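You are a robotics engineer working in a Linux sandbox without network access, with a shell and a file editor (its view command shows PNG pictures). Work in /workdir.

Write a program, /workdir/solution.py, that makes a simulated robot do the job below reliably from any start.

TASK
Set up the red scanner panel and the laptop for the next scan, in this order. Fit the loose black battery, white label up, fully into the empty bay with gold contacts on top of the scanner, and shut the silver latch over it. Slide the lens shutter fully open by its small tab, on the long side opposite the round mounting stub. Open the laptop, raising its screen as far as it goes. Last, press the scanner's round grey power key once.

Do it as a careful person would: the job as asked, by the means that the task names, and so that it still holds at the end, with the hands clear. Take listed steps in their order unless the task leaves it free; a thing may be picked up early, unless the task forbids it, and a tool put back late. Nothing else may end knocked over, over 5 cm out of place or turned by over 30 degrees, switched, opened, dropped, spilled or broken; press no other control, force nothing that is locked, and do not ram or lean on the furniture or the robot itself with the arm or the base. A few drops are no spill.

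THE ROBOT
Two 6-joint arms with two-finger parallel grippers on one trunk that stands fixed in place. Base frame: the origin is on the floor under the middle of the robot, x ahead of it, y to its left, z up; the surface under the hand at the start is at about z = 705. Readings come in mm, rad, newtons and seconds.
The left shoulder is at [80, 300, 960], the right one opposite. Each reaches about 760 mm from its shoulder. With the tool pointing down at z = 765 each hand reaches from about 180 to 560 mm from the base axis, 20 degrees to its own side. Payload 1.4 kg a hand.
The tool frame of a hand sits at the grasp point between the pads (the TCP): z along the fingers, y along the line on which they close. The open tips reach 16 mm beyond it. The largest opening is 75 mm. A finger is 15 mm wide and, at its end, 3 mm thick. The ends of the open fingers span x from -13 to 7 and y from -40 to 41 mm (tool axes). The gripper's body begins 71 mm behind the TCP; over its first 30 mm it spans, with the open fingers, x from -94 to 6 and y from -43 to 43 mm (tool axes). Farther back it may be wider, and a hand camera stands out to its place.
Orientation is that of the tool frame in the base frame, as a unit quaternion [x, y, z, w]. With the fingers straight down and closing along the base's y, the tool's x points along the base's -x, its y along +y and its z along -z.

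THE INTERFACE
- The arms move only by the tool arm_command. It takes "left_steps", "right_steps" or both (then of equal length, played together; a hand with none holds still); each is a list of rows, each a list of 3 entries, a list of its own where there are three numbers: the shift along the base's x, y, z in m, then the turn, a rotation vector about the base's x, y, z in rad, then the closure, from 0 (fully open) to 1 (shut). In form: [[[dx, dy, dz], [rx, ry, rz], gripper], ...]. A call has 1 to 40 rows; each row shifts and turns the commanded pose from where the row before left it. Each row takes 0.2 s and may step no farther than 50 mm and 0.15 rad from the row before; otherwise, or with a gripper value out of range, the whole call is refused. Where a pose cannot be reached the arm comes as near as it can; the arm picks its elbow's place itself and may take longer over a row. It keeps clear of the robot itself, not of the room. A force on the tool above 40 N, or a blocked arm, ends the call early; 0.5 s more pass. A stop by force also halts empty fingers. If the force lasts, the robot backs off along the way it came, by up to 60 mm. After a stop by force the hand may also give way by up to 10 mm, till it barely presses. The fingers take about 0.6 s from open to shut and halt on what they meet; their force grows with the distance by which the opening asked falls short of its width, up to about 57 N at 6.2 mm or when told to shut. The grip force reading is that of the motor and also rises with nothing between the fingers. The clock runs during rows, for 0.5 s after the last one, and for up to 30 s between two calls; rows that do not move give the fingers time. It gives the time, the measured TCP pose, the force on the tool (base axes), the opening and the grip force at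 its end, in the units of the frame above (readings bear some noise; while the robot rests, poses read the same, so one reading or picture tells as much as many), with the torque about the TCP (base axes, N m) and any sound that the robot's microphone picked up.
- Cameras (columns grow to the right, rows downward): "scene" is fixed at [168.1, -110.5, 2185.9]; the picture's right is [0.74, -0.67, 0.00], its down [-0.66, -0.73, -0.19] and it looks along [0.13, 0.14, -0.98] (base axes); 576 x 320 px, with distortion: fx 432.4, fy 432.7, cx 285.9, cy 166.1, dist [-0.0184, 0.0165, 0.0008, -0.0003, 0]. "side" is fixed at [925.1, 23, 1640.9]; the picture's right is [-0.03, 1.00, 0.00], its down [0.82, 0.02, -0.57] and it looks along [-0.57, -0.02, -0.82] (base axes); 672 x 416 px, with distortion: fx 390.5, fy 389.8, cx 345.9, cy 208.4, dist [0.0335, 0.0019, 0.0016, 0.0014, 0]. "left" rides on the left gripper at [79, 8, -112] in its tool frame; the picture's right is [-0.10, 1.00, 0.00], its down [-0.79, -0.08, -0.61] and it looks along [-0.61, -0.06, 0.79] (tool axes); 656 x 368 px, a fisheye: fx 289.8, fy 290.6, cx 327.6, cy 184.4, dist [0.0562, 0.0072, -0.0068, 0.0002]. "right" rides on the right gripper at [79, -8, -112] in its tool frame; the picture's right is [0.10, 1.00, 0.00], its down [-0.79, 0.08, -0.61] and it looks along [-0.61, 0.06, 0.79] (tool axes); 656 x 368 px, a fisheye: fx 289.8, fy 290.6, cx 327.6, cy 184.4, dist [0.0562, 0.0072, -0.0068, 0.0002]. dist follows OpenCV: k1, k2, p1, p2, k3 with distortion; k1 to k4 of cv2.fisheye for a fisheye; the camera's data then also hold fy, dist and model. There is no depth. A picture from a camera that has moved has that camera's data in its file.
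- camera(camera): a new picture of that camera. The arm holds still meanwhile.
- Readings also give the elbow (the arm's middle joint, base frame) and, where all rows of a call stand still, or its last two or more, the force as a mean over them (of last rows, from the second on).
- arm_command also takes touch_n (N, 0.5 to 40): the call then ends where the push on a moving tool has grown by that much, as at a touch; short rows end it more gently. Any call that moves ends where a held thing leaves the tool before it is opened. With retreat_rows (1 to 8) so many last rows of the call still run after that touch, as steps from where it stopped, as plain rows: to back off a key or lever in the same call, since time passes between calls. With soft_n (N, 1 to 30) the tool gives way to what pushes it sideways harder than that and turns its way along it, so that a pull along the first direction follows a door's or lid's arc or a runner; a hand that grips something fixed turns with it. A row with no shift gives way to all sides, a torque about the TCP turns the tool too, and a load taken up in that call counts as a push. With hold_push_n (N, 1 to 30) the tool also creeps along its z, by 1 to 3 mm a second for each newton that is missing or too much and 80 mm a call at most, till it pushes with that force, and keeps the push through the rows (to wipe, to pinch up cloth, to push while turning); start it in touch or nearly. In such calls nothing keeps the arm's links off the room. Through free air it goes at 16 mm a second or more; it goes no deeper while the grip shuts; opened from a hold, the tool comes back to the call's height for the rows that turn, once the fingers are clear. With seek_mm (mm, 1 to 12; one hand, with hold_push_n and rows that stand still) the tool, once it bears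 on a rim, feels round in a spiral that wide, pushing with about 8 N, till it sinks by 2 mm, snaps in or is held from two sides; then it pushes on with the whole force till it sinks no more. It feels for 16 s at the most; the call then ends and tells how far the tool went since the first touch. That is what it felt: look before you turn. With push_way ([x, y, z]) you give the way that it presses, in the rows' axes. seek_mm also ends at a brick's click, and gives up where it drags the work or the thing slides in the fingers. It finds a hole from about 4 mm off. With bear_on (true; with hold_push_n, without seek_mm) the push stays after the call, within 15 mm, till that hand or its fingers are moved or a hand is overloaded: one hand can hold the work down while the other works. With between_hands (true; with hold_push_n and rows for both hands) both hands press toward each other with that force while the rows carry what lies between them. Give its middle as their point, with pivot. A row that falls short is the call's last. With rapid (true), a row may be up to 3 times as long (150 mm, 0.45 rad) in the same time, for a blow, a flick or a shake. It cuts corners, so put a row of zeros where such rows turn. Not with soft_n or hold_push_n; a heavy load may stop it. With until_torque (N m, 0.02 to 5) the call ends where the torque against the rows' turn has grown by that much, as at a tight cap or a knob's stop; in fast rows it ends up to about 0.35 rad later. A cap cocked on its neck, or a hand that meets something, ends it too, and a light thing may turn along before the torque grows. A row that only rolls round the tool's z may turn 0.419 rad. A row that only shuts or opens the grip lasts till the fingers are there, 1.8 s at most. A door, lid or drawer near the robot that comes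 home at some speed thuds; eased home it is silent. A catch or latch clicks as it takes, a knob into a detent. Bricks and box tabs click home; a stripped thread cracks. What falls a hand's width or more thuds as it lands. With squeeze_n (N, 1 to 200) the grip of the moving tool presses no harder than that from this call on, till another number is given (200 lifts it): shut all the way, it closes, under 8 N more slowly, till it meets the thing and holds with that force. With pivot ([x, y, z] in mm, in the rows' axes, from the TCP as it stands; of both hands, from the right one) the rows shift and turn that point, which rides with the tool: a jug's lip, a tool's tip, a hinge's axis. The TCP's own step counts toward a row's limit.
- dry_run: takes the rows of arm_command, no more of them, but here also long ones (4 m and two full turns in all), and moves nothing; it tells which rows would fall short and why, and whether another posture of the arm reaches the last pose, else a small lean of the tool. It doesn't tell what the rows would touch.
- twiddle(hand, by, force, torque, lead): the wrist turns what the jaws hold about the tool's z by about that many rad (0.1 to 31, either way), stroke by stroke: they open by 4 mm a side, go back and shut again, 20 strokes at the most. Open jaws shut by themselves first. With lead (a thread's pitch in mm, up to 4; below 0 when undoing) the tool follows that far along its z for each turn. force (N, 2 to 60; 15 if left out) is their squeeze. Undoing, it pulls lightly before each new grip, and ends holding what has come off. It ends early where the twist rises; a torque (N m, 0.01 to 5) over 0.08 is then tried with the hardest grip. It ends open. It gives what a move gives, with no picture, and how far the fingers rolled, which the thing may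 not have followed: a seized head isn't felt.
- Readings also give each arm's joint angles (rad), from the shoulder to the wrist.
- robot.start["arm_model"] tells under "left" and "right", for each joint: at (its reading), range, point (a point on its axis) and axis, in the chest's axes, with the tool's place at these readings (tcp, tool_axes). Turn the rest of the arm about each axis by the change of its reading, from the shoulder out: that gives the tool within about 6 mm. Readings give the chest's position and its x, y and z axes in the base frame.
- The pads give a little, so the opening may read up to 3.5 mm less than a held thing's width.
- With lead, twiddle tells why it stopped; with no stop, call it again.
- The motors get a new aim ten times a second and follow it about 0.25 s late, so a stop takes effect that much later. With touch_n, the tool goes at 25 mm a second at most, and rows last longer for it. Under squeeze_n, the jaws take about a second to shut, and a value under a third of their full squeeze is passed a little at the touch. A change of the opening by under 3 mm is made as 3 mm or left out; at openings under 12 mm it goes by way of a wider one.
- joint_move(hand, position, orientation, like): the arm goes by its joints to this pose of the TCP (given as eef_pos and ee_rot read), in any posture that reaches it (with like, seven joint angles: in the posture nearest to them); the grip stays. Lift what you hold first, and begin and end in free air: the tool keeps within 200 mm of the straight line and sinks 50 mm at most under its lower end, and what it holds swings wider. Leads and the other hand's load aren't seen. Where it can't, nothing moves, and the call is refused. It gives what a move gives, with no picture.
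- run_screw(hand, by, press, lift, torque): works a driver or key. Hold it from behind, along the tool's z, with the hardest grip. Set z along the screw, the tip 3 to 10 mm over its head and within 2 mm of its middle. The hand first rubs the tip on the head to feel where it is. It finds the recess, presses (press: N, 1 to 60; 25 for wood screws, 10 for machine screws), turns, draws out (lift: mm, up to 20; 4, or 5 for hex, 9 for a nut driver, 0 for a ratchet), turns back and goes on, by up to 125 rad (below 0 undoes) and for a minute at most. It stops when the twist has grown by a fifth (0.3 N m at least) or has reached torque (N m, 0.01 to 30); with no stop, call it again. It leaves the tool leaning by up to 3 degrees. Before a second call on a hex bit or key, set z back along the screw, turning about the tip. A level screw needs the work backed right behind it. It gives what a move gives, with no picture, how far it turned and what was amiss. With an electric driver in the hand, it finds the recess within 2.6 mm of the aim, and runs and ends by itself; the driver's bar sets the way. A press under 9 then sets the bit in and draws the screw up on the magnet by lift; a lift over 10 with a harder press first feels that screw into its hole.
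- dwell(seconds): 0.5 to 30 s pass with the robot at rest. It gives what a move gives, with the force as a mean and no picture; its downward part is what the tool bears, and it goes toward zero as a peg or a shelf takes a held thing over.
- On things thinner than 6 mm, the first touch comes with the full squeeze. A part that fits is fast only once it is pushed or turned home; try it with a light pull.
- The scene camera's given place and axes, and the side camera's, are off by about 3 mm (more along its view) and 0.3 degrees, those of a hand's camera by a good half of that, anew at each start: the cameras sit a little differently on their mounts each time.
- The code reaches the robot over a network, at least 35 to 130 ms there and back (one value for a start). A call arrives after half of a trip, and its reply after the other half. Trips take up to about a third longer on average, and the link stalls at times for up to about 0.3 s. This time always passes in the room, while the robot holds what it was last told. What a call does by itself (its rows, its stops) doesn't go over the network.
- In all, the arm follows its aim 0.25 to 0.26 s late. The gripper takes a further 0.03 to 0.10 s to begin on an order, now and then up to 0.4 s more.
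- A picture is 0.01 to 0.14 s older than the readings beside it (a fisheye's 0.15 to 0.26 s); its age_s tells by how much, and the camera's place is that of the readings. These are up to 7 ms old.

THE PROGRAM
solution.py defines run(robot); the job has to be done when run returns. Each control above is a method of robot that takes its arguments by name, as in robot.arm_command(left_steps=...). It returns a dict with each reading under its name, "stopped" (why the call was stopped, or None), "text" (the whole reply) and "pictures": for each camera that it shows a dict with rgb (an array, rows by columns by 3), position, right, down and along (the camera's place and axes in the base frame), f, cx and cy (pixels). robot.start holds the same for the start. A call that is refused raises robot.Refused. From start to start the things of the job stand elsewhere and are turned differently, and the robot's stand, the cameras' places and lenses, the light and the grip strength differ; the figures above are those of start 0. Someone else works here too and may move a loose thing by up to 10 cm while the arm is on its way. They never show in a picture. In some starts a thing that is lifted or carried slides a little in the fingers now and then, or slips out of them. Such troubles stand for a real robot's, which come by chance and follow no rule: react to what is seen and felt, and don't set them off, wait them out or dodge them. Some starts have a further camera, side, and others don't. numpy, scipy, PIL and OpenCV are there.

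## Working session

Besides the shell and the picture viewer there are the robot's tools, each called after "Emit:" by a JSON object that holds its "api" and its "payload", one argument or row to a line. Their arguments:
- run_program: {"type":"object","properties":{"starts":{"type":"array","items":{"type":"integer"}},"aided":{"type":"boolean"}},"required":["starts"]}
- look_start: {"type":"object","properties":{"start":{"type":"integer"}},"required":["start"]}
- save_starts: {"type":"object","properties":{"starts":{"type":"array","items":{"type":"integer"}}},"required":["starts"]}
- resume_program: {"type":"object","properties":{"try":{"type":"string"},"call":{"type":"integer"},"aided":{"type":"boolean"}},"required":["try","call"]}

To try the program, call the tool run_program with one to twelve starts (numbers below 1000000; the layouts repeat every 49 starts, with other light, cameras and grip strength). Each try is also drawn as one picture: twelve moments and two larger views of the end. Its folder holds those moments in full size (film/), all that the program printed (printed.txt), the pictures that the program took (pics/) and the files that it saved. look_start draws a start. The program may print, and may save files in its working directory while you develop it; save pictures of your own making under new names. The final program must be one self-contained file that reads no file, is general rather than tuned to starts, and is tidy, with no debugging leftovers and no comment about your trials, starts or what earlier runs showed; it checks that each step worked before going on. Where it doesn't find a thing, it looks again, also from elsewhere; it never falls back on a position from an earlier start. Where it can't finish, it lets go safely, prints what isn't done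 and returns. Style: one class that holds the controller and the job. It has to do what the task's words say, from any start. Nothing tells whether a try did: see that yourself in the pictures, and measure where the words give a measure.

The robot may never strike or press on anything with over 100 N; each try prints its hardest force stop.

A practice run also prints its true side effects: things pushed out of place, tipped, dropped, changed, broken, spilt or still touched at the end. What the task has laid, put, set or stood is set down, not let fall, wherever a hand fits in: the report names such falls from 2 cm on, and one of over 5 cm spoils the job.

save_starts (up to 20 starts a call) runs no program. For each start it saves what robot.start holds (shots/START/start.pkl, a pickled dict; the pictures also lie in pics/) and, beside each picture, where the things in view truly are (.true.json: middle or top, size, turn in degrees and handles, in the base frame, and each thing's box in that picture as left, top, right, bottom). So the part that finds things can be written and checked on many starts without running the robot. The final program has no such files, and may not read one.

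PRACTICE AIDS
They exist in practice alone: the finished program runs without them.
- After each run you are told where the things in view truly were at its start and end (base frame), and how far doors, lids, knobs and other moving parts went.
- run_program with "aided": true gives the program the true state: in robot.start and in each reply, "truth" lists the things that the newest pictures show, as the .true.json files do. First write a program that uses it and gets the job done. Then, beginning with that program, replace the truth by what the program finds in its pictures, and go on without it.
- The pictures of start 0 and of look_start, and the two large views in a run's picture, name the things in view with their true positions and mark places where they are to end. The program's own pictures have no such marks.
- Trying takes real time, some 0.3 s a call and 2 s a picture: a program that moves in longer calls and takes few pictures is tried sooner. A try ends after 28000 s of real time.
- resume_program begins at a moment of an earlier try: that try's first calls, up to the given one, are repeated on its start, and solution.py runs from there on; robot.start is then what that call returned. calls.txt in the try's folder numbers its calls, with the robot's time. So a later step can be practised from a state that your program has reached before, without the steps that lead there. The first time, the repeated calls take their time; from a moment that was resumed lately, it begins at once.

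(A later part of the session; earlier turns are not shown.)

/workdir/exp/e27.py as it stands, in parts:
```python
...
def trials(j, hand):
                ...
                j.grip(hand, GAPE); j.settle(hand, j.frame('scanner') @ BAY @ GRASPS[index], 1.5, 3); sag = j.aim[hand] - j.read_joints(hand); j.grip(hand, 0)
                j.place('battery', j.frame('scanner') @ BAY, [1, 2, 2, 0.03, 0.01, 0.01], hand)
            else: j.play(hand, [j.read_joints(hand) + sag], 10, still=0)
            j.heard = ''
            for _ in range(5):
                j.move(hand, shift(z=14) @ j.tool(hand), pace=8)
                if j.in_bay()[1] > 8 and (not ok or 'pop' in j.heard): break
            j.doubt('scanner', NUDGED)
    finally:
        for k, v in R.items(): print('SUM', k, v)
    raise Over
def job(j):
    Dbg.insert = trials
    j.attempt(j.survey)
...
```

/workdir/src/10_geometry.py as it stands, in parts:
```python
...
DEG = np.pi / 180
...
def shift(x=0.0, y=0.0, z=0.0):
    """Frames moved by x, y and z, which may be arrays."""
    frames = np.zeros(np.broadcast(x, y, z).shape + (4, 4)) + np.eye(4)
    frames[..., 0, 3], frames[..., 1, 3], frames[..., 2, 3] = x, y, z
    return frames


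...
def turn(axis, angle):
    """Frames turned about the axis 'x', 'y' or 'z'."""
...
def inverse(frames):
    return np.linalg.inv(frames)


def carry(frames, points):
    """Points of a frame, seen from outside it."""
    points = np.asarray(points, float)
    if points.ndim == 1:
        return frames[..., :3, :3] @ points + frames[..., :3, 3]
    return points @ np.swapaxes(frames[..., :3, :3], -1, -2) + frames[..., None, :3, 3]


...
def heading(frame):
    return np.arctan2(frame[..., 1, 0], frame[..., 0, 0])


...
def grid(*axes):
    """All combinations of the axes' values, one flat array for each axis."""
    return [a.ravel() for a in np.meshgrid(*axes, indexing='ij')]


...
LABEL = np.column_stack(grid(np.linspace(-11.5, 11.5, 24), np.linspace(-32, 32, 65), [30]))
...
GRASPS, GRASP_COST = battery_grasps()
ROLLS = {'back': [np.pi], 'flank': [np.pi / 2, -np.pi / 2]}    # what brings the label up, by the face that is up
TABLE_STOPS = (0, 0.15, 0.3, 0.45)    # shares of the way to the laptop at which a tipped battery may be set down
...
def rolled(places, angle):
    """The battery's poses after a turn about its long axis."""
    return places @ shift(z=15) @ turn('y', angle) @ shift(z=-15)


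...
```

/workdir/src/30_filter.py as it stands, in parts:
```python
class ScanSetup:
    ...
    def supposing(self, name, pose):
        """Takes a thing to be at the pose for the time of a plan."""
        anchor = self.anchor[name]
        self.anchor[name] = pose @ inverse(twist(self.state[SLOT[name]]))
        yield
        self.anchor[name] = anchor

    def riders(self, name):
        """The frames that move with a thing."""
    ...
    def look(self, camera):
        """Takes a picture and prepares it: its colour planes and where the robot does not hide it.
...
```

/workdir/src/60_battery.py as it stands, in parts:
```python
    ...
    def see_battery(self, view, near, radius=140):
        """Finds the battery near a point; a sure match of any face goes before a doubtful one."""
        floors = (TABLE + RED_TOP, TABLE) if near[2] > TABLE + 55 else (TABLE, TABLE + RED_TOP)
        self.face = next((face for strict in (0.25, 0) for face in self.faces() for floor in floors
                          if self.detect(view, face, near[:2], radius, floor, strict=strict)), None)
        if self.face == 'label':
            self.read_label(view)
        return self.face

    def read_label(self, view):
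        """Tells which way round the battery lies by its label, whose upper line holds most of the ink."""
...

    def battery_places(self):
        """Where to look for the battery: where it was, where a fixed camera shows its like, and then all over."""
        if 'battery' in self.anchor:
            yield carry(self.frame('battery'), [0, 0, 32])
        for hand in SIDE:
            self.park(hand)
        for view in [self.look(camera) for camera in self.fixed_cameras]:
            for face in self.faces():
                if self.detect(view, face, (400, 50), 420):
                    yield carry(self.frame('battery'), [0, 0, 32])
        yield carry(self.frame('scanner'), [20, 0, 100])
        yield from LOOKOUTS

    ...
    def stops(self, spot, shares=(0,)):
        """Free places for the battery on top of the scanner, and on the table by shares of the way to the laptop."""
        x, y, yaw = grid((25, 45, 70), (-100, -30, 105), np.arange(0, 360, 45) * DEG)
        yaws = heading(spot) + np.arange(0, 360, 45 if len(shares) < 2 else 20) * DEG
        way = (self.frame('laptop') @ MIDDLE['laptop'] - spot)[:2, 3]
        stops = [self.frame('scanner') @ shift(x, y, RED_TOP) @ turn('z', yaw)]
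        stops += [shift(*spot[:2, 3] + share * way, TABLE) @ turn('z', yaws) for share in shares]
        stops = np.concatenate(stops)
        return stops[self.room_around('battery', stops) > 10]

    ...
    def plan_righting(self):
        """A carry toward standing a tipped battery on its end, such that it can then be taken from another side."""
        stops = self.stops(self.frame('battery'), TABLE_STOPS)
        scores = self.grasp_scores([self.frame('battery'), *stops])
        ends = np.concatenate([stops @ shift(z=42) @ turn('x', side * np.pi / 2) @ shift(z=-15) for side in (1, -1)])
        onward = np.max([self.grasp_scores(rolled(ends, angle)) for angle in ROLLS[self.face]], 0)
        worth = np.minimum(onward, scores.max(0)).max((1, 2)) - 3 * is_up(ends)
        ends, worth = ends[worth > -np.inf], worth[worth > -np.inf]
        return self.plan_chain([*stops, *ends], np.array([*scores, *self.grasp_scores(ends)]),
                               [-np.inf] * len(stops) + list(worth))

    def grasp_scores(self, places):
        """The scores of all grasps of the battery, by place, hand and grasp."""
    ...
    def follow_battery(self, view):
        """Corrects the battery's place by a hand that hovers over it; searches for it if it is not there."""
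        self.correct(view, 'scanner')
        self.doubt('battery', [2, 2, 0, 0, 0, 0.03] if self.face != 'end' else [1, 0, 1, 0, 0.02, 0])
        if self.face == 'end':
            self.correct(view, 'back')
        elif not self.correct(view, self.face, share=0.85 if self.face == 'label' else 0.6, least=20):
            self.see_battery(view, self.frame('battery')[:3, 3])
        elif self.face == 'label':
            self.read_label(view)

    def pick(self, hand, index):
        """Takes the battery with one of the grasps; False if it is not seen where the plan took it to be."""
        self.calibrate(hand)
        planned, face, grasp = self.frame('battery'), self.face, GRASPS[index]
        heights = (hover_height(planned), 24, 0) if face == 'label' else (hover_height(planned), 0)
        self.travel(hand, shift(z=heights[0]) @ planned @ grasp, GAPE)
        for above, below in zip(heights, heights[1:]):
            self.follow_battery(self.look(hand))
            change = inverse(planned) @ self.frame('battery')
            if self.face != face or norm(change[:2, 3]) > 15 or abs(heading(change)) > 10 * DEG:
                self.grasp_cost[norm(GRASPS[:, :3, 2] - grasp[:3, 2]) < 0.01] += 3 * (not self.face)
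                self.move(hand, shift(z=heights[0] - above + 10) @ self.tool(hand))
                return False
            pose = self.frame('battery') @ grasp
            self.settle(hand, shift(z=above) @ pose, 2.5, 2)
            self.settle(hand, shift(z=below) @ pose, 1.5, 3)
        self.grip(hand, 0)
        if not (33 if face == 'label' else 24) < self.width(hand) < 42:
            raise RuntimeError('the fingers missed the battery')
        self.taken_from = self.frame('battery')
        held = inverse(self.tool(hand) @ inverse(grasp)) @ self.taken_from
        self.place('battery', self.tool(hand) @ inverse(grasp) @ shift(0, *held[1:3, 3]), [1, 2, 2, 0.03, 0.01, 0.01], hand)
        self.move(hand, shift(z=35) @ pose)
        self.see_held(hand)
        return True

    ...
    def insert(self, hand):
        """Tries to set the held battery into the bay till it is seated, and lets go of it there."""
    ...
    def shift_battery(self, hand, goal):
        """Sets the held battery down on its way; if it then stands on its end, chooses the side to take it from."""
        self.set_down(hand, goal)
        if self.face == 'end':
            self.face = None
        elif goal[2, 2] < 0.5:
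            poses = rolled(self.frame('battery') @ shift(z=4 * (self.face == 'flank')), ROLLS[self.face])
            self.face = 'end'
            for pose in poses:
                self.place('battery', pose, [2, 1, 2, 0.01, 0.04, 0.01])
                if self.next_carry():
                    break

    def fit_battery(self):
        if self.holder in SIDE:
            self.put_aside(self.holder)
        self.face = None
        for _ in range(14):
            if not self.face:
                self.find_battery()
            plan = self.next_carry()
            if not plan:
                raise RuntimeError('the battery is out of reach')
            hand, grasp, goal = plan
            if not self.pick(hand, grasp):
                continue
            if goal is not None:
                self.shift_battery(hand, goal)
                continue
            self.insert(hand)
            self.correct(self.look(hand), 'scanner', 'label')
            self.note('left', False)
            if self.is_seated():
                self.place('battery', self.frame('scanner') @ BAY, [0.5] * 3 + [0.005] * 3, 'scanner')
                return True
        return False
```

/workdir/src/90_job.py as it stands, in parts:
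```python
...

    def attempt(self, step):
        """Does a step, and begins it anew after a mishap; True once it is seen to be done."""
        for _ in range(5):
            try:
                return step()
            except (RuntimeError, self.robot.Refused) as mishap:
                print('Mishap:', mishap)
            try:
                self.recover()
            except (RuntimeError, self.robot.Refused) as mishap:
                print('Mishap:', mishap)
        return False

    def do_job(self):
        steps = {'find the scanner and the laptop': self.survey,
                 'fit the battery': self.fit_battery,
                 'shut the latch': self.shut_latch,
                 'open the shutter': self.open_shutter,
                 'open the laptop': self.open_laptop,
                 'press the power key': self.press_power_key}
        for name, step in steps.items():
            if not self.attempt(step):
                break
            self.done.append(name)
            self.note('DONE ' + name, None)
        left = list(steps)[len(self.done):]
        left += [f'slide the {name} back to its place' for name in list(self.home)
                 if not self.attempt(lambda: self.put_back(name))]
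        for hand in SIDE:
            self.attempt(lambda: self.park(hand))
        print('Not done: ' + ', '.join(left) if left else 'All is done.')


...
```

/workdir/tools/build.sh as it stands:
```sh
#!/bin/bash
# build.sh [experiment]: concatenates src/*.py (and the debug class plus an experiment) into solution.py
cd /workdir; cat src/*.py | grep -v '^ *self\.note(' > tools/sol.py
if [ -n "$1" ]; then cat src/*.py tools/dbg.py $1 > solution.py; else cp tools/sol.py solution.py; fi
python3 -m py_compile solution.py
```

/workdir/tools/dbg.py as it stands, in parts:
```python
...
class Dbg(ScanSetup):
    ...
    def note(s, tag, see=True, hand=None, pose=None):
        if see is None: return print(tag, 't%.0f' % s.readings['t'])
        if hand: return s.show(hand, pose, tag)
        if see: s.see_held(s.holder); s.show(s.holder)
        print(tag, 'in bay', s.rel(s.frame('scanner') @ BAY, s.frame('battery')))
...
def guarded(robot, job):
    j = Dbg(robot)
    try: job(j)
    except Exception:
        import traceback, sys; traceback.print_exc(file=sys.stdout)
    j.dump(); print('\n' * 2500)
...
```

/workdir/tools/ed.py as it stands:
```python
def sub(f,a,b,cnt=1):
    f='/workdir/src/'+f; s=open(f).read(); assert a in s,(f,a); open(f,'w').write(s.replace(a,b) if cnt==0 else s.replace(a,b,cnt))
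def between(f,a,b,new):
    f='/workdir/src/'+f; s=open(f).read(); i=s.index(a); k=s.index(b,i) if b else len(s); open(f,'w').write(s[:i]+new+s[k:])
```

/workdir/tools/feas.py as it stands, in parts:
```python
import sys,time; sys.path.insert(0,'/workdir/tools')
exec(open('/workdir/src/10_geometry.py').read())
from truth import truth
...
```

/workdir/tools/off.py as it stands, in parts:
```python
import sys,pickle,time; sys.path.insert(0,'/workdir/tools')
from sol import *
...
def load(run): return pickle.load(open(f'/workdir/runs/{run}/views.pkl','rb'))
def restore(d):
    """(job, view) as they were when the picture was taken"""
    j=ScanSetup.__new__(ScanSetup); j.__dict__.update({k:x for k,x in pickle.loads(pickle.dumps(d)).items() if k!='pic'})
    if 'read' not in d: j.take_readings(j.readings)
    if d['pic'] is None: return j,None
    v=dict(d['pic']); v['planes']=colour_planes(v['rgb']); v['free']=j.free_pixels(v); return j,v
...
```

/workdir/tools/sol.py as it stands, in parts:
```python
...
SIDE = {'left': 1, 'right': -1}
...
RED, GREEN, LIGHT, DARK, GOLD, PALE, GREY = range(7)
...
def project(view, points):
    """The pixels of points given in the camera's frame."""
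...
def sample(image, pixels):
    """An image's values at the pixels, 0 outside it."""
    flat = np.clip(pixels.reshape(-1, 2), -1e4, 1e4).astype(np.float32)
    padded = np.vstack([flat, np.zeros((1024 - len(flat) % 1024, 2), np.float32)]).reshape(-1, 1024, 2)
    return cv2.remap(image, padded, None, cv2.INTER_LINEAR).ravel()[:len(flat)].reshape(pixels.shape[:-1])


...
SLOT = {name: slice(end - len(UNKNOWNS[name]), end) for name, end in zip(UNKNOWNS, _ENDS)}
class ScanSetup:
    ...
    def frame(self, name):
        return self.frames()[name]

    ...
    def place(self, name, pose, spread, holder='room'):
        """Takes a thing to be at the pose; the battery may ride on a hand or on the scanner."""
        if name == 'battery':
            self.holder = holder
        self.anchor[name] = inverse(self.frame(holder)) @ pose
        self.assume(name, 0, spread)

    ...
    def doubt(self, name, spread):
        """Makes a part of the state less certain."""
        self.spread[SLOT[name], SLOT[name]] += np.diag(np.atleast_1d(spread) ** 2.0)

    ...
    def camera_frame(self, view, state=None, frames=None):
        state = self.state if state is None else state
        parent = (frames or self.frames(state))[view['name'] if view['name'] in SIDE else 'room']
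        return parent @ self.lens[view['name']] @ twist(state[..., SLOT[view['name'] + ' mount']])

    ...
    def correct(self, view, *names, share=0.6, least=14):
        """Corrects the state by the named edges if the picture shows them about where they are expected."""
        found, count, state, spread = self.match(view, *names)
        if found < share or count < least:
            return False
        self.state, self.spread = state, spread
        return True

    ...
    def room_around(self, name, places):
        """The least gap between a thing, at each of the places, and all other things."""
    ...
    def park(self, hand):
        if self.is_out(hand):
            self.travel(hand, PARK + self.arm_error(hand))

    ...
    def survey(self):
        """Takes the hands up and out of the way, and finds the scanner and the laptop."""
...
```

View /workdir/v/a.png

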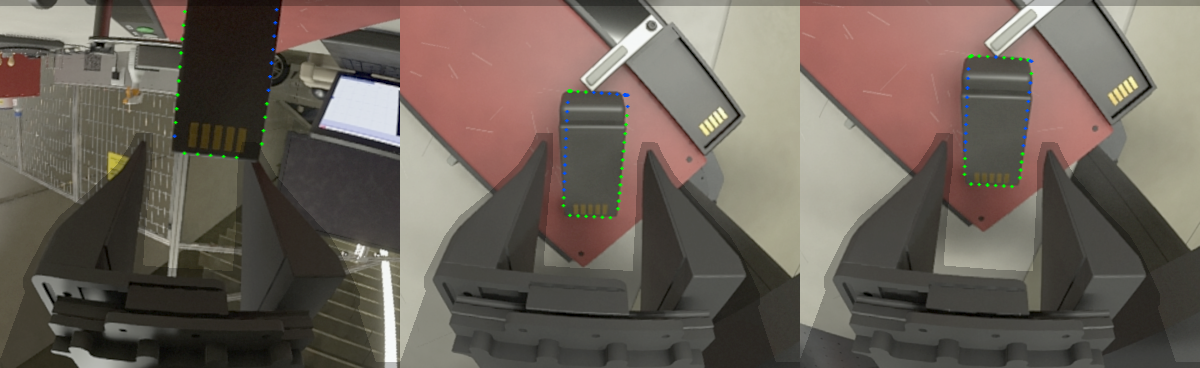

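```bash
cd /workdir && python3 - <<'EOF'
import sys; sys.path.insert(0,'/workdir/tools')
from ed import *
sub('10_geometry.py', "ROLLS = {'back': [np.pi], 'flank': [np.pi / 2, -np.pi / 2]} ", "ROLLS = {'back': np.pi, 'flank': np.pi / 2} ")
sub('10_geometry.py', "FEET = ", "CORNERS = np.column_stack(grid((-12.5, -10, 10, 12.5), (-38, -35, 35, 38), [37]))\nFEET = ")
between('60_battery.py', "        if self.face == 'label':\n            self.read_label(view)\n        return self.face", "    def battery_places", '''        self.orient(view)
        return self.face

    def orient(self, view):
        """Tells which way round the battery lies: by its label's bolder line, or by the notch in its back."""
        to_camera = inverse(self.camera_frame(view)) @ self.frame('battery') if self.face else None
        if self.face == 'label':
            pixels = project(view, carry(to_camera, LABEL)).reshape(24, -1, 2)
            light, shown = sample(view['planes'][LIGHT], pixels), (sample(view['free'], pixels) > 0.9).all(0)
            ink = (1 - light / (cv2.morphologyEx(light, cv2.MORPH_CLOSE, np.ones((9, 9))) + 1e-3)) * shown
            turned = ink[13:22, 4:-4].mean() > ink[2:11, 4:-4].mean() + 0.005
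        elif self.face == 'flank':
            filled = sample(view['planes'][GREY], project(view, carry(to_camera, CORNERS))).reshape(2, 2, 2, 2)
            turned = np.subtract(*filled.mean((1, 3)).min(1)) > 0.04
        else:
            return
        if turned:
            self.anchor['battery'] = self.anchor['battery'] @ turn('z', np.pi)
            signs = np.ones(len(self.state))
            signs[SLOT['battery']] = -1, -1, 1, -1, -1, 1
            self.state, self.spread = self.state * signs, self.spread * np.outer(signs, signs)

''')
between('60_battery.py', "        self.doubt('battery', [2, 2, 0, 0, 0, 0.03] if", "    def pick(", '''        self.doubt('battery', {'label': [2, 2, 0, 0, 0, 0.03], 'end': [5, 1, 5, 0.01, 0.04, 0.01]}.get(self.face, TIPPED))
        if self.face == 'end':
            self.correct(view, 'back')
        elif self.correct(view, self.face, share=0.85 if self.face == 'label' else 0.5, least=20):
            self.orient(view)
        else:
            self.see_battery(view, self.frame('battery')[:3, 3])

''')
sub('60_battery.py', ".get(self.face, TIPPED))", ".get(self.face, TIPPED))")
sub('60_battery.py', """        self.doubt('battery', {'label': [2, 2, 0, 0, 0, 0.03], 'end': [5, 1, 5, 0.01, 0.04, 0.01]}.get(self.face, TIPPED))
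        if self.face == 'end':
            self.correct(view, 'back')
        elif self.correct(view, self.face, share=0.85 if self.face == 'label' else 0.5, least=20):
            self.orient(view)
""", """        if self.face == 'end':
            self.doubt('battery', [5, 1, 5, 0.01, 0.04, 0.01])
            self.correct(view, 'back')
            return
        self.doubt('battery', [2, 2, 0 if self.face == 'label' else 2, 0, 0, 0.03])
        if self.correct(view, self.face, share=0.85 if self.face == 'label' else 0.5, least=20):
            self.orient(view)
""")
sub('60_battery.py', "np.max([self.grasp_scores(rolled(ends, angle)) for angle in ROLLS[self.face]], 0)", "self.grasp_scores(rolled(ends, ROLLS[self.face]))")
between('60_battery.py', "            poses = rolled(self.frame('battery') @ shift(z=4", "    def fit_battery", '''            pose = rolled(self.frame('battery') @ shift(z=4 * (self.face == 'flank')), ROLLS[self.face])
            self.place('battery', pose, [2, 1, 2, 0.01, 0.04, 0.01])
            self.face = 'end'

''')
sub('60_battery.py', "if it then stands on its end, chooses the side to take it from", "if it then stands on its end, it is next taken from the label's side")
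sub('60_battery.py', "return stops[self.room_around('battery', stops) > 10]", "return stops[self.room_around('battery', stops) > (10 if self.face == 'label' else 18)]")
EOF
grep -n "def stops" -A12 src/60_battery.py | head -3; tools/build.sh; tools/py <<'EOF'
from off import *
V=load('066_start431')
for i in (17,18):
  for flip in (0,1):
    j,v=restore(V[i]); j.taken_from=np.eye(4)
    if i==17: print(j.see_battery(v,j.frame('battery')[:3,3]))
    else: j.correct(v,'flank',share=.5)
    if flip: j.place('battery',j.frame('battery')@turn('z',np.pi),[1]*6)
    f=sample(v['planes'][GREY], project(v, carry(inverse(j.camera_frame(v))@j.frame('battery'), CORNERS))).reshape(2,2,2,2).mean((1,3))
    h=heading(j.frame('battery'))/DEG; j.orient(v); print(i,flip,f.round(2).tolist(),round(h),round(heading(j.frame('battery'))/DEG))
    if flip==0: print(project(v,carry(inverse(j.camera_frame(v))@j.frame('battery'),np.array([[-12,-37,37],[-12,37,37.]]))).round())
EOF
```

```text
58:    def stops(self, spot, shares=(0,)):
59-        """Free places for the battery on top of the scanner, and on the table by shares of the way to the laptop."""
60-        x, y, yaw = grid((25, 45, 70), (-100, -30, 105), np.arange(0, 360, 45) * DEG)
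flank
17 0 [[-0.27000001072883606, -0.20000000298023224], [-0.23999999463558197, -0.1899999976158142]] 50 50
[[298.  82.]
 [331. 150.]]
flank
17 1 [[-0.1899999976158142, -0.23999999463558197], [-0.20000000298023224, -0.27000001072883606]] -130 -130
18 0 [[-0.10999999940395355, -0.36000001430511475], [-0.07000000029802322, -0.1899999976158142]] 50 50
[[321. 199.]
 [309.  94.]]
18 1 [[-0.1899999976158142, -0.07000000029802322], [-0.36000001430511475, -0.10999999940395355]] -130 50
```

```bash
cd /workdir && python3 - <<'EOF'
import sys; sys.path.insert(0,'/workdir/tools')
from ed import *
between('90_job.py', "    def attempt(self, step):", "    def do_job", '''    def attempt(self, step):
        """Does a step, and begins it anew after any mishap; True once it is seen to be done."""
        for action in (step, self.recover) * 5:
            try:
                done = action()
                if action is step:
                    return done
            except Exception as mishap:
                self.note(__import__('traceback').format_exc(-2) * (not isinstance(mishap, RuntimeError)), None)
                print('Mishap:', mishap)
        return False

''')
sub('30_filter.py', """        yield
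        self.anchor[name] = anchor
""", """        try:
            yield
        finally:
            self.anchor[name] = anchor
""")
EOF
cat > exp/e29.py <<'EOF'
def run(robot): guarded(robot, job)
def job(j):
    j.survey(); real = j.find_battery
    def once():
        real(); j.face = 'back' if int(j.frame('scanner')[0, 3] / 40) % 3 == 0 else 'flank'; j.find_battery = real; print('FAKE', j.face)
        follow, orient = j.follow_battery, j.orient
        def fake(view):
            face = j.face; j.face = 'label'; j.orient = lambda v: None; follow(view); j.face = face; del j.orient; del j.follow_battery
        j.follow_battery = fake
    j.find_battery = once
    print('RESULT', j.attempt(j.fit_battery))
    for h in SIDE: j.park(h)
    j.look('scene')
EOF
tools/build.sh exp/e29.py
```

```text
(no output)
```

Emit:
{"api": "run_program", "payload": {
  "starts": [1,5,11,24,32,25],
  "aided": true
}}

```text
start 1: the program crashed; ended at 11 s after 21 calls; force stops 0; side effects: none; picture: runs/067_start1/film.png
truly, at the start (base frame, mm): red scanner panel middle [310.0, -102.0, 755.0], turned 108.0 degrees; battery latch middle [264.0, -130.0, 811.0], turned to 90.0 degrees (shut 0.0, open 90.0); lens shutter middle [283.0, 21.0, 742.0], slid to 0.0 (shut 0.0, open 34.0); laptop lid middle [737.0, 140.0, 815.0], turned to 30.0 degrees (shut 0.0, open 110.0); scanner power key middle [438.0, -101.0, 775.0], slid to -0.0 (shut 0.0, open 2.0); scanner scan key middle [401.0, -114.0, 775.0], slid to -0.0 (shut 0.0, open 2.0); battery pack middle [300.0, 200.0, 720.0], turned -90.0 degrees; laptop space key middle [698.0, 196.0, 738.0], slid to -0.0 (shut 0.0, open 2.0); laptop middle [714.0, 168.0, 725.0], turned -87.0 degrees; laptop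 cord middle [616.0, 431.0, 540.0]; laptop enter key middle [742.0, 60.0, 738.0], slid to -0.0 (shut 0.0, open 2.0)
truly, at the end (base frame, mm): red scanner panel middle [310.0, -102.0, 755.0], turned 108.0 degrees; battery latch middle [264.0, -130.0, 811.0], turned to 90.0 degrees (shut 0.0, open 90.0); lens shutter middle [283.0, 21.0, 742.0], slid to 0.0 (shut 0.0, open 34.0); laptop lid middle [737.0, 140.0, 815.0], turned to 30.0 degrees (shut 0.0, open 110.0); scanner power key middle [438.0, -101.0, 775.0], slid to -0.0 (shut 0.0, open 2.0); battery pack middle [300.0, 200.0, 720.0], turned -90.0 degrees
truly, parts that move: battery latch turns from 0 (shut) to 90 (open) degrees: 90 at the start, 90 to 90 on the way, 90 at the end; lens shutter slides from 0 (shut) to 34 (open) mm: 0 at the start, 0 to 0 on the way, 0 at the end; laptop lid turns from 0 (shut) to 110 (open) degrees: 30 at the start, 30 to 30 on the way, 30 at the end; scanner power key slides from 0 (shut) to 2 (open) mm: -0 at the start, -0 to -0 on the way, -0 at the end; scanner scan key slides from 0 (shut) to 2 (open) mm: -0 at the start, -0 to -0 on the way, -0 at the end; laptop space key slides from 0 (shut) to 2 (open) mm: -0 at the start, -0 to -0 on the way, -0 at the end; laptop enter key slides from 0 (shut) to 2 (open) mm: -0 at the start, -0 to -0 on the way, -0 at the end
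 look
    s.views.append(dict(pic={k: x for k, x in v.items() if k not in ('planes', 'free')}, **s.snapshot()))
                                                                                           ~~~~~~~~~~^^
  File "solution.py", line 2027, in snapshot
    return pickle.loads(pickle.dumps(d))
                        ~~~~~~~~~~~~^^^
AttributeError: Can't get local object 'job.<locals>.once'
 t9
Mishap: Can't get local object 'job.<locals>.once'
Traceback (most recent call last):
  File "solution.py", line 2022, in look
    s.views.append(dict(pic={k: x for k, x in v.items() if k not in ('planes', 'free')}, **s.snapshot()))
                                                                                           ~~~~~~~~~~^^
  File "solution.py", line 2027, in snapshot
    return pickle.loads(pickle.dumps(d))
                        ~~~~~~~~~~~~^^^
AttributeError: Can't get local object 'job.<locals>.once'
 t9
Mishap: Can't get local object 'job.<locals>.once'
RESULT False
Traceback (most recent call last):
  File "solution.py", line 2070, in guarded
    try: job(j)
         ~~~^^^
  File "solution.py", line 2097, in job
    j.look('scene')
    ~~~~~~^^^^^^^^^
  File "solution.py", line 2022, in look
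    s.views.append(dict(pic={k: x for k, x in v.items() if k not in ('planes', 'free')}, **s.snapshot()))
                                                                                           ~~~~~~~~~~^^
  File "solution.py", line 2027, in snapshot
    return pickle.loads(pickle.dumps(d))
                        ~~~~~~~~~~~~^^^
AttributeError: Can't get local object 'job.<locals>.once'
Traceback (most recent call last):
  File "solution.py", line 2085, in run
    def run(robot): guarded(robot, job)
                    ~~~~~~~^^^^^^^^^^^^
  File "solution.py", line 2073, in guarded
    j.dump(); print('\n' * 2500)
    ~~~~~~^^
  File "solution.py", line 2049, in dump
    s.views.append(dict(pic=None, **s.snapshot())); pickle.dump(s.views, open('views.pkl', 'wb')); pickle.dump(s.T, open('calls.pkl', 'wb'))
                                    ~~~~~~~~~~^^
  File "solution.py", line 2027, in snapshot
    return pickle.loads(pickle.dumps(d))
                        ~~~~~~~~~~~~^^^
AttributeError: Can't get local object 'job.<locals>.once'

start 5: the program crashed; ended at 10 s after 21 calls; force stops 0; side effects: none; picture: runs/067_start5/film.png
truly, at the start (base frame, mm): red scanner panel middle [298.0, -113.0, 755.0], turned 1.0 degrees; battery latch middle [284.0, -61.0, 811.0], turned to 90.0 degrees (shut 0.0, open 90.0); lens shutter middle [423.0, -123.0, 742.0], slid to 0.0 (shut 0.0, open 34.0); laptop lid middle [687.0, 140.0, 815.0], turned to 30.0 degrees (shut 0.0, open 110.0); scanner power key middle [261.0, -236.0, 775.0], slid to -0.0 (shut 0.0, open 2.0); scanner scan key middle [260.0, -196.0, 775.0], slid to -0.0 (shut 0.0, open 2.0); battery pack middle [250.0, 200.0, 720.0], turned -90.0 degrees; laptop space key middle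 [648.0, 196.0, 738.0], slid to -0.0 (shut 0.0, open 2.0); laptop middle [664.0, 168.0, 725.0], turned -87.0 degrees; laptop escape key middle [738.0, 316.0, 738.0], slid to -0.0 (shut 0.0, open 2.0); laptop enter key middle [692.0, 60.0, 738.0], slid to -0.0 (shut 0.0, open 2.0); laptop cord middle [566.0, 431.0, 540.0]
truly, at the end (base frame, mm): red scanner panel middle [298.0, -113.0, 755.0], turned 1.0 degrees; battery latch middle [284.0, -61.0, 811.0], turned to 90.0 degrees (shut 0.0, open 90.0); lens shutter middle [423.0, -123.0, 742.0], slid to 0.0 (shut 0.0, open 34.0); laptop lid middle [687.0, 140.0, 815.0], turned to 30.0 degrees (shut 0.0, open 110.0); scanner power key middle [261.0, -236.0, 775.0], slid to -0.0 (shut 0.0, open 2.0); scanner scan key middle [260.0, -196.0, 775.0], slid to -0.0 (shut 0.0, open 2.0)
truly, parts that move: battery latch turns from 0 (shut) to 90 (open) degrees: 90 at the start, 90 to 90 on the way, 90 at the end; lens shutter slides from 0 (shut) to 34 (open) mm: 0 at the start, 0 to 0 on the way, 0 at the end; laptop lid turns from 0 (shut) to 110 (open) degrees: 30 at the start, 30 to 30 on the way, 30 at the end; scanner power key slides from 0 (shut) to 2 (open) mm: -0 at the start, -0 to -0 on the way, -0 at the end; scanner scan key slides from 0 (shut) to 2 (open) mm: -0 at the start, -0 to -0 on the way, -0 at the end; laptop space key slides from 0 (shut) to 2 (open) mm: -0 at the start, -0 to -0 on the way, -0 at the end; laptop escape key slides from 0 (shut) to 2 (open) mm: -0 at the start, -0 to -0 on the way, -0 at the end; laptop enter key slides from 0 (shut) to 2 (open) mm: -0 at the start, -0 to -0 on the way, -0 at the end
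 look
    s.views.append(dict(pic={k: x for k, x in v.items() if k not in ('planes', 'free')}, **s.snapshot()))
                                                                                           ~~~~~~~~~~^^
  File "solution.py", line 2027, in snapshot
    return pickle.loads(pickle.dumps(d))
                        ~~~~~~~~~~~~^^^
AttributeError: Can't get local object 'job.<locals>.once'
 t8
Mishap: Can't get local object 'job.<locals>.once'
Traceback (most recent call last):
  File "solution.py", line 2022, in look
    s.views.append(dict(pic={k: x for k, x in v.items() if k not in ('planes', 'free')}, **s.snapshot()))
                                                                                           ~~~~~~~~~~^^
  File "solution.py", line 2027, in snapshot
    return pickle.loads(pickle.dumps(d))
                        ~~~~~~~~~~~~^^^
AttributeError: Can't get local object 'job.<locals>.once'
 t8
Mishap: Can't get local object 'job.<locals>.once'
RESULT False
Traceback (most recent call last):
  File "solution.py", line 2070, in guarded
    try: job(j)
         ~~~^^^
  File "solution.py", line 2097, in job
    j.look('scene')
    ~~~~~~^^^^^^^^^
  File "solution.py", line 2022, in look
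    s.views.append(dict(pic={k: x for k, x in v.items() if k not in ('planes', 'free')}, **s.snapshot()))
                                                                                           ~~~~~~~~~~^^
  File "solution.py", line 2027, in snapshot
    return pickle.loads(pickle.dumps(d))
                        ~~~~~~~~~~~~^^^
AttributeError: Can't get local object 'job.<locals>.once'
Traceback (most recent call last):
  File "solution.py", line 2085, in run
    def run(robot): guarded(robot, job)
                    ~~~~~~~^^^^^^^^^^^^
  File "solution.py", line 2073, in guarded
    j.dump(); print('\n' * 2500)
    ~~~~~~^^
  File "solution.py", line 2049, in dump
    s.views.append(dict(pic=None, **s.snapshot())); pickle.dump(s.views, open('views.pkl', 'wb')); pickle.dump(s.T, open('calls.pkl', 'wb'))
                                    ~~~~~~~~~~^^
  File "solution.py", line 2027, in snapshot
    return pickle.loads(pickle.dumps(d))
                        ~~~~~~~~~~~~^^^
AttributeError: Can't get local object 'job.<locals>.once'

start 11: the program crashed; ended at 10 s after 21 calls; force stops 0; side effects: none; picture: runs/067_start11/film.png
truly, at the start (base frame, mm): red scanner panel middle [299.0, -149.0, 755.0], turned -26.0 degrees; battery latch middle [312.0, -97.0, 811.0], turned to 90.0 degrees (shut 0.0, open 90.0); lens shutter middle [407.0, -216.0, 742.0], slid to 0.0 (shut 0.0, open 34.0); laptop lid middle [687.0, 90.0, 815.0], turned to 30.0 degrees (shut 0.0, open 110.0); scanner power key middle [211.0, -242.0, 775.0], slid to -0.0 (shut 0.0, open 2.0); scanner scan key middle [228.0, -206.0, 775.0], slid to -0.0 (shut 0.0, open 2.0); battery pack middle [250.0, 150.0, 720.0], turned -90.0 degrees; laptop space key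 middle [648.0, 146.0, 738.0], slid to -0.0 (shut 0.0, open 2.0); laptop escape key middle [738.0, 266.0, 738.0], slid to -0.0 (shut 0.0, open 2.0); laptop middle [664.0, 118.0, 725.0], turned -87.0 degrees; laptop cord middle [566.0, 381.0, 540.0]; laptop enter key middle [692.0, 10.0, 738.0], slid to -0.0 (shut 0.0, open 2.0)
truly, at the end (base frame, mm): red scanner panel middle [299.0, -149.0, 755.0], turned -26.0 degrees; battery latch middle [312.0, -97.0, 811.0], turned to 90.0 degrees (shut 0.0, open 90.0); lens shutter middle [407.0, -216.0, 742.0], slid to 0.0 (shut 0.0, open 34.0); laptop lid middle [687.0, 90.0, 815.0], turned to 30.0 degrees (shut 0.0, open 110.0); scanner power key middle [211.0, -242.0, 775.0], slid to -0.0 (shut 0.0, open 2.0); scanner scan key middle [228.0, -206.0, 775.0], slid to -0.0 (shut 0.0, open 2.0)
truly, parts that move: battery latch turns from 0 (shut) to 90 (open) degrees: 90 at the start, 90 to 90 on the way, 90 at the end; lens shutter slides from 0 (shut) to 34 (open) mm: 0 at the start, 0 to 0 on the way, 0 at the end; laptop lid turns from 0 (shut) to 110 (open) degrees: 30 at the start, 30 to 30 on the way, 30 at the end; scanner power key slides from 0 (shut) to 2 (open) mm: -0 at the start, -0 to -0 on the way, -0 at the end; scanner scan key slides from 0 (shut) to 2 (open) mm: -0 at the start, -0 to -0 on the way, -0 at the end; laptop space key slides from 0 (shut) to 2 (open) mm: -0 at the start, -0 to -0 on the way, -0 at the end; laptop escape key slides from 0 (shut) to 2 (open) mm: -0 at the start, -0 to -0 on the way, -0 at the end; laptop enter key slides from 0 (shut) to 2 (open) mm: -0 at the start, -0 to -0 on the way, -0 at the end
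 look
    s.views.append(dict(pic={k: x for k, x in v.items() if k not in ('planes', 'free')}, **s.snapshot()))
                                                                                           ~~~~~~~~~~^^
  File "solution.py", line 2027, in snapshot
    return pickle.loads(pickle.dumps(d))
                        ~~~~~~~~~~~~^^^
AttributeError: Can't get local object 'job.<locals>.once'
 t8
Mishap: Can't get local object 'job.<locals>.once'
Traceback (most recent call last):
  File "solution.py", line 2022, in look
    s.views.append(dict(pic={k: x for k, x in v.items() if k not in ('planes', 'free')}, **s.snapshot()))
                                                                                           ~~~~~~~~~~^^
  File "solution.py", line 2027, in snapshot
    return pickle.loads(pickle.dumps(d))
                        ~~~~~~~~~~~~^^^
AttributeError: Can't get local object 'job.<locals>.once'
 t8
Mishap: Can't get local object 'job.<locals>.once'
RESULT False
Traceback (most recent call last):
  File "solution.py", line 2070, in guarded
    try: job(j)
         ~~~^^^
  File "solution.py", line 2097, in job
    j.look('scene')
    ~~~~~~^^^^^^^^^
  File "solution.py", line 2022, in look
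    s.views.append(dict(pic={k: x for k, x in v.items() if k not in ('planes', 'free')}, **s.snapshot()))
                                                                                           ~~~~~~~~~~^^
  File "solution.py", line 2027, in snapshot
    return pickle.loads(pickle.dumps(d))
                        ~~~~~~~~~~~~^^^
AttributeError: Can't get local object 'job.<locals>.once'
Traceback (most recent call last):
  File "solution.py", line 2085, in run
    def run(robot): guarded(robot, job)
                    ~~~~~~~^^^^^^^^^^^^
  File "solution.py", line 2073, in guarded
    j.dump(); print('\n' * 2500)
    ~~~~~~^^
  File "solution.py", line 2049, in dump
    s.views.append(dict(pic=None, **s.snapshot())); pickle.dump(s.views, open('views.pkl', 'wb')); pickle.dump(s.T, open('calls.pkl', 'wb'))
                                    ~~~~~~~~~~^^
  File "solution.py", line 2027, in snapshot
    return pickle.loads(pickle.dumps(d))
                        ~~~~~~~~~~~~^^^
AttributeError: Can't get local object 'job.<locals>.once'

start 24: the program crashed; ended at 11 s after 21 calls; force stops 0; side effects: none; picture: runs/067_start24/film.png
truly, at the start (base frame, mm): red scanner panel middle [481.0, 19.0, 755.0], turned 121.0 degrees; battery latch middle [442.0, -19.0, 811.0], turned to 90.0 degrees (shut 0.0, open 90.0); lens shutter middle [427.0, 133.0, 742.0], slid to 0.0 (shut 0.0, open 34.0); laptop lid middle [563.0, 549.0, 815.0], turned to 30.0 degrees (shut 0.0, open 110.0); scanner power key middle [605.0, 49.0, 775.0], slid to -0.0 (shut 0.0, open 2.0); battery pack middle [212.0, 283.0, 720.0], turned -45.0 degrees; laptop space key middle [497.0, 561.0, 738.0], slid to -0.0 (shut 0.0, open 2.0); laptop middle [527.0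, 553.0, 725.0], turned -42.0 degrees; laptop enter key middle [624.0, 496.0, 738.0], slid to -0.0 (shut 0.0, open 2.0); scanner scan key middle [571.0, 28.0, 775.0], slid to -0.0 (shut 0.0, open 2.0); laptop escape key middle [475.0, 710.0, 738.0], slid to -0.0 (shut 0.0, open 2.0)
truly, at the end (base frame, mm): red scanner panel middle [481.0, 19.0, 755.0], turned 121.0 degrees; battery latch middle [442.0, -19.0, 811.0], turned to 90.0 degrees (shut 0.0, open 90.0); lens shutter middle [427.0, 133.0, 742.0], slid to 0.0 (shut 0.0, open 34.0); laptop lid middle [563.0, 549.0, 815.0], turned to 30.0 degrees (shut 0.0, open 110.0); scanner power key middle [605.0, 49.0, 775.0], slid to -0.0 (shut 0.0, open 2.0); battery pack middle [212.0, 283.0, 720.0], turned -45.0 degrees; laptop space key middle [497.0, 561.0, 738.0], slid to -0.0 (shut 0.0, open 2.0)
truly, parts that move: battery latch turns from 0 (shut) to 90 (open) degrees: 90 at the start, 90 to 90 on the way, 90 at the end; lens shutter slides from 0 (shut) to 34 (open) mm: 0 at the start, 0 to 0 on the way, 0 at the end; laptop lid turns from 0 (shut) to 110 (open) degrees: 30 at the start, 30 to 30 on the way, 30 at the end; scanner power key slides from 0 (shut) to 2 (open) mm: -0 at the start, -0 to -0 on the way, -0 at the end; laptop space key slides from 0 (shut) to 2 (open) mm: -0 at the start, -0 to -0 on the way, -0 at the end; laptop enter key slides from 0 (shut) to 2 (open) mm: -0 at the start, -0 to -0 on the way, -0 at the end; scanner scan key slides from 0 (shut) to 2 (open) mm: -0 at the start, -0 to -0 on the way, -0 at the end; laptop escape key slides from 0 (shut) to 2 (open) mm: -0 at the start, -0 to -0 on the way, -0 at the end
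 look
    s.views.append(dict(pic={k: x for k, x in v.items() if k not in ('planes', 'free')}, **s.snapshot()))
                                                                                           ~~~~~~~~~~^^
  File "solution.py", line 2027, in snapshot
    return pickle.loads(pickle.dumps(d))
                        ~~~~~~~~~~~~^^^
AttributeError: Can't get local object 'job.<locals>.once'
 t9
Mishap: Can't get local object 'job.<locals>.once'
Traceback (most recent call last):
  File "solution.py", line 2022, in look
    s.views.append(dict(pic={k: x for k, x in v.items() if k not in ('planes', 'free')}, **s.snapshot()))
                                                                                           ~~~~~~~~~~^^
  File "solution.py", line 2027, in snapshot
    return pickle.loads(pickle.dumps(d))
                        ~~~~~~~~~~~~^^^
AttributeError: Can't get local object 'job.<locals>.once'
 t9
Mishap: Can't get local object 'job.<locals>.once'
RESULT False
Traceback (most recent call last):
  File "solution.py", line 2070, in guarded
    try: job(j)
         ~~~^^^
  File "solution.py", line 2097, in job
    j.look('scene')
    ~~~~~~^^^^^^^^^
  File "solution.py", line 2022, in look
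    s.views.append(dict(pic={k: x for k, x in v.items() if k not in ('planes', 'free')}, **s.snapshot()))
                                                                                           ~~~~~~~~~~^^
  File "solution.py", line 2027, in snapshot
    return pickle.loads(pickle.dumps(d))
                        ~~~~~~~~~~~~^^^
AttributeError: Can't get local object 'job.<locals>.once'
Traceback (most recent call last):
  File "solution.py", line 2085, in run
    def run(robot): guarded(robot, job)
                    ~~~~~~~^^^^^^^^^^^^
  File "solution.py", line 2073, in guarded
    j.dump(); print('\n' * 2500)
    ~~~~~~^^
  File "solution.py", line 2049, in dump
    s.views.append(dict(pic=None, **s.snapshot())); pickle.dump(s.views, open('views.pkl', 'wb')); pickle.dump(s.T, open('calls.pkl', 'wb'))
                                    ~~~~~~~~~~^^
  File "solution.py", line 2027, in snapshot
    return pickle.loads(pickle.dumps(d))
                        ~~~~~~~~~~~~^^^
AttributeError: Can't get local object 'job.<locals>.once'

start 32: the program crashed; ended at 10 s after 21 calls; force stops 0; side effects: none; picture: runs/067_start32/film.png
truly, at the start (base frame, mm): red scanner panel middle [436.0, 154.0, 755.0], turned -150.0 degrees; battery latch middle [473.0, 115.0, 811.0], turned to 90.0 degrees (shut 0.0, open 90.0); lens shutter middle [321.0, 102.0, 742.0], slid to 0.0 (shut 0.0, open 34.0); laptop lid middle [563.0, 620.0, 815.0], turned to 30.0 degrees (shut 0.0, open 110.0); scanner power key middle [409.0, 279.0, 775.0], slid to -0.0 (shut 0.0, open 2.0); scanner scan key middle [429.0, 245.0, 775.0], slid to -0.0 (shut 0.0, open 2.0); battery pack middle [212.0, 354.0, 720.0], turned -45.0 degrees; laptop space key middle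 [497.0, 632.0, 738.0], slid to -0.0 (shut 0.0, open 2.0); laptop middle [527.0, 624.0, 725.0], turned -42.0 degrees; laptop enter key middle [624.0, 567.0, 738.0], slid to -0.0 (shut 0.0, open 2.0)
truly, at the end (base frame, mm): red scanner panel middle [436.0, 154.0, 755.0], turned -150.0 degrees; battery latch middle [473.0, 115.0, 811.0], turned to 90.0 degrees (shut 0.0, open 90.0); lens shutter middle [321.0, 102.0, 742.0], slid to 0.0 (shut 0.0, open 34.0); laptop lid middle [563.0, 620.0, 815.0], turned to 30.0 degrees (shut 0.0, open 110.0); scanner power key middle [409.0, 279.0, 775.0], slid to -0.0 (shut 0.0, open 2.0); battery pack middle [212.0, 354.0, 720.0], turned -45.0 degrees; scanner scan key middle [429.0, 245.0, 775.0], slid to -0.0 (shut 0.0, open 2.0)
truly, parts that move: battery latch turns from 0 (shut) to 90 (open) degrees: 90 at the start, 90 to 90 on the way, 90 at the end; lens shutter slides from 0 (shut) to 34 (open) mm: 0 at the start, 0 to 0 on the way, 0 at the end; laptop lid turns from 0 (shut) to 110 (open) degrees: 30 at the start, 30 to 30 on the way, 30 at the end; scanner power key slides from 0 (shut) to 2 (open) mm: -0 at the start, -0 to -0 on the way, -0 at the end; scanner scan key slides from 0 (shut) to 2 (open) mm: -0 at the start, -0 to -0 on the way, -0 at the end; laptop space key slides from 0 (shut) to 2 (open) mm: -0 at the start, -0 to -0 on the way, -0 at the end; laptop enter key slides from 0 (shut) to 2 (open) mm: -0 at the start, -0 to -0 on the way, -0 at the end
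 look
    s.views.append(dict(pic={k: x for k, x in v.items() if k not in ('planes', 'free')}, **s.snapshot()))
                                                                                           ~~~~~~~~~~^^
  File "solution.py", line 2027, in snapshot
    return pickle.loads(pickle.dumps(d))
                        ~~~~~~~~~~~~^^^
AttributeError: Can't get local object 'job.<locals>.once'
 t9
Mishap: Can't get local object 'job.<locals>.once'
Traceback (most recent call last):
  File "solution.py", line 2022, in look
    s.views.append(dict(pic={k: x for k, x in v.items() if k not in ('planes', 'free')}, **s.snapshot()))
                                                                                           ~~~~~~~~~~^^
  File "solution.py", line 2027, in snapshot
    return pickle.loads(pickle.dumps(d))
                        ~~~~~~~~~~~~^^^
AttributeError: Can't get local object 'job.<locals>.once'
 t9
Mishap: Can't get local object 'job.<locals>.once'
RESULT False
Traceback (most recent call last):
  File "solution.py", line 2070, in guarded
    try: job(j)
         ~~~^^^
  File "solution.py", line 2097, in job
    j.look('scene')
    ~~~~~~^^^^^^^^^
  File "solution.py", line 2022, in look
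    s.views.append(dict(pic={k: x for k, x in v.items() if k not in ('planes', 'free')}, **s.snapshot()))
                                                                                           ~~~~~~~~~~^^
  File "solution.py", line 2027, in snapshot
    return pickle.loads(pickle.dumps(d))
                        ~~~~~~~~~~~~^^^
AttributeError: Can't get local object 'job.<locals>.once'
Traceback (most recent call last):
  File "solution.py", line 2085, in run
    def run(robot): guarded(robot, job)
                    ~~~~~~~^^^^^^^^^^^^
  File "solution.py", line 2073, in guarded
    j.dump(); print('\n' * 2500)
    ~~~~~~^^
  File "solution.py", line 2049, in dump
    s.views.append(dict(pic=None, **s.snapshot())); pickle.dump(s.views, open('views.pkl', 'wb')); pickle.dump(s.T, open('calls.pkl', 'wb'))
                                    ~~~~~~~~~~^^
  File "solution.py", line 2027, in snapshot
    return pickle.loads(pickle.dumps(d))
                        ~~~~~~~~~~~~^^^
AttributeError: Can't get local object 'job.<locals>.once'

start 25: the program crashed; ended at 10 s after 21 calls; force stops 0; side effects: none; picture: runs/067_start25/film.png
truly, at the start (base frame, mm): red scanner panel middle [349.0, -71.0, 755.0], turned 91.0 degrees; battery latch middle [297.0, -85.0, 811.0], turned to 90.0 degrees (shut 0.0, open 90.0); lens shutter middle [359.0, 54.0, 742.0], slid to 0.0 (shut 0.0, open 34.0); laptop lid middle [737.0, 140.0, 815.0], turned to 30.0 degrees (shut 0.0, open 110.0); scanner power key middle [472.0, -108.0, 775.0], slid to -0.0 (shut 0.0, open 2.0); battery pack middle [300.0, 200.0, 720.0], turned -90.0 degrees; scanner scan key middle [432.0, -109.0, 775.0], slid to -0.0 (shut 0.0, open 2.0); laptop space key middle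 [698.0, 196.0, 738.0], slid to -0.0 (shut 0.0, open 2.0); laptop middle [714.0, 168.0, 725.0], turned -87.0 degrees; laptop escape key middle [788.0, 316.0, 738.0], slid to -0.0 (shut 0.0, open 2.0); laptop cord middle [616.0, 431.0, 540.0]; laptop enter key middle [742.0, 60.0, 738.0], slid to -0.0 (shut 0.0, open 2.0)
truly, at the end (base frame, mm): red scanner panel middle [349.0, -71.0, 755.0], turned 91.0 degrees; battery latch middle [297.0, -85.0, 811.0], turned to 90.0 degrees (shut 0.0, open 90.0); lens shutter middle [359.0, 54.0, 742.0], slid to 0.0 (shut 0.0, open 34.0); laptop lid middle [737.0, 140.0, 815.0], turned to 30.0 degrees (shut 0.0, open 110.0); scanner power key middle [472.0, -108.0, 775.0], slid to -0.0 (shut 0.0, open 2.0); battery pack middle [300.0, 200.0, 720.0], turned -90.0 degrees
truly, parts that move: battery latch turns from 0 (shut) to 90 (open) degrees: 90 at the start, 90 to 90 on the way, 90 at the end; lens shutter slides from 0 (shut) to 34 (open) mm: 0 at the start, 0 to 0 on the way, 0 at the end; laptop lid turns from 0 (shut) to 110 (open) degrees: 30 at the start, 30 to 30 on the way, 30 at the end; scanner power key slides from 0 (shut) to 2 (open) mm: -0 at the start, -0 to -0 on the way, -0 at the end; scanner scan key slides from 0 (shut) to 2 (open) mm: -0 at the start, -0 to -0 on the way, -0 at the end; laptop space key slides from 0 (shut) to 2 (open) mm: -0 at the start, -0 to -0 on the way, -0 at the end; laptop escape key slides from 0 (shut) to 2 (open) mm: -0 at the start, -0 to -0 on the way, -0 at the end; laptop enter key slides from 0 (shut) to 2 (open) mm: -0 at the start, -0 to -0 on the way, -0 at the end
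 look
    s.views.append(dict(pic={k: x for k, x in v.items() if k not in ('planes', 'free')}, **s.snapshot()))
                                                                                           ~~~~~~~~~~^^
  File "solution.py", line 2027, in snapshot
    return pickle.loads(pickle.dumps(d))
                        ~~~~~~~~~~~~^^^
AttributeError: Can't get local object 'job.<locals>.once'
 t9
Mishap: Can't get local object 'job.<locals>.once'
Traceback (most recent call last):
  File "solution.py", line 2022, in look
    s.views.append(dict(pic={k: x for k, x in v.items() if k not in ('planes', 'free')}, **s.snapshot()))
                                                                                           ~~~~~~~~~~^^
  File "solution.py", line 2027, in snapshot
    return pickle.loads(pickle.dumps(d))
                        ~~~~~~~~~~~~^^^
AttributeError: Can't get local object 'job.<locals>.once'
 t9
Mishap: Can't get local object 'job.<locals>.once'
RESULT False
Traceback (most recent call last):
  File "solution.py", line 2070, in guarded
    try: job(j)
         ~~~^^^
  File "solution.py", line 2097, in job
    j.look('scene')
    ~~~~~~^^^^^^^^^
  File "solution.py", line 2022, in look
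    s.views.append(dict(pic={k: x for k, x in v.items() if k not in ('planes', 'free')}, **s.snapshot()))
                                                                                           ~~~~~~~~~~^^
  File "solution.py", line 2027, in snapshot
    return pickle.loads(pickle.dumps(d))
                        ~~~~~~~~~~~~^^^
AttributeError: Can't get local object 'job.<locals>.once'
Traceback (most recent call last):
  File "solution.py", line 2085, in run
    def run(robot): guarded(robot, job)
                    ~~~~~~~^^^^^^^^^^^^
  File "solution.py", line 2073, in guarded
    j.dump(); print('\n' * 2500)
    ~~~~~~^^
  File "solution.py", line 2049, in dump
    s.views.append(dict(pic=None, **s.snapshot())); pickle.dump(s.views, open('views.pkl', 'wb')); pickle.dump(s.T, open('calls.pkl', 'wb'))
                                    ~~~~~~~~~~^^
  File "solution.py", line 2027, in snapshot
    return pickle.loads(pickle.dumps(d))
                        ~~~~~~~~~~~~^^^
AttributeError: Can't get local object 'job.<locals>.once'
```

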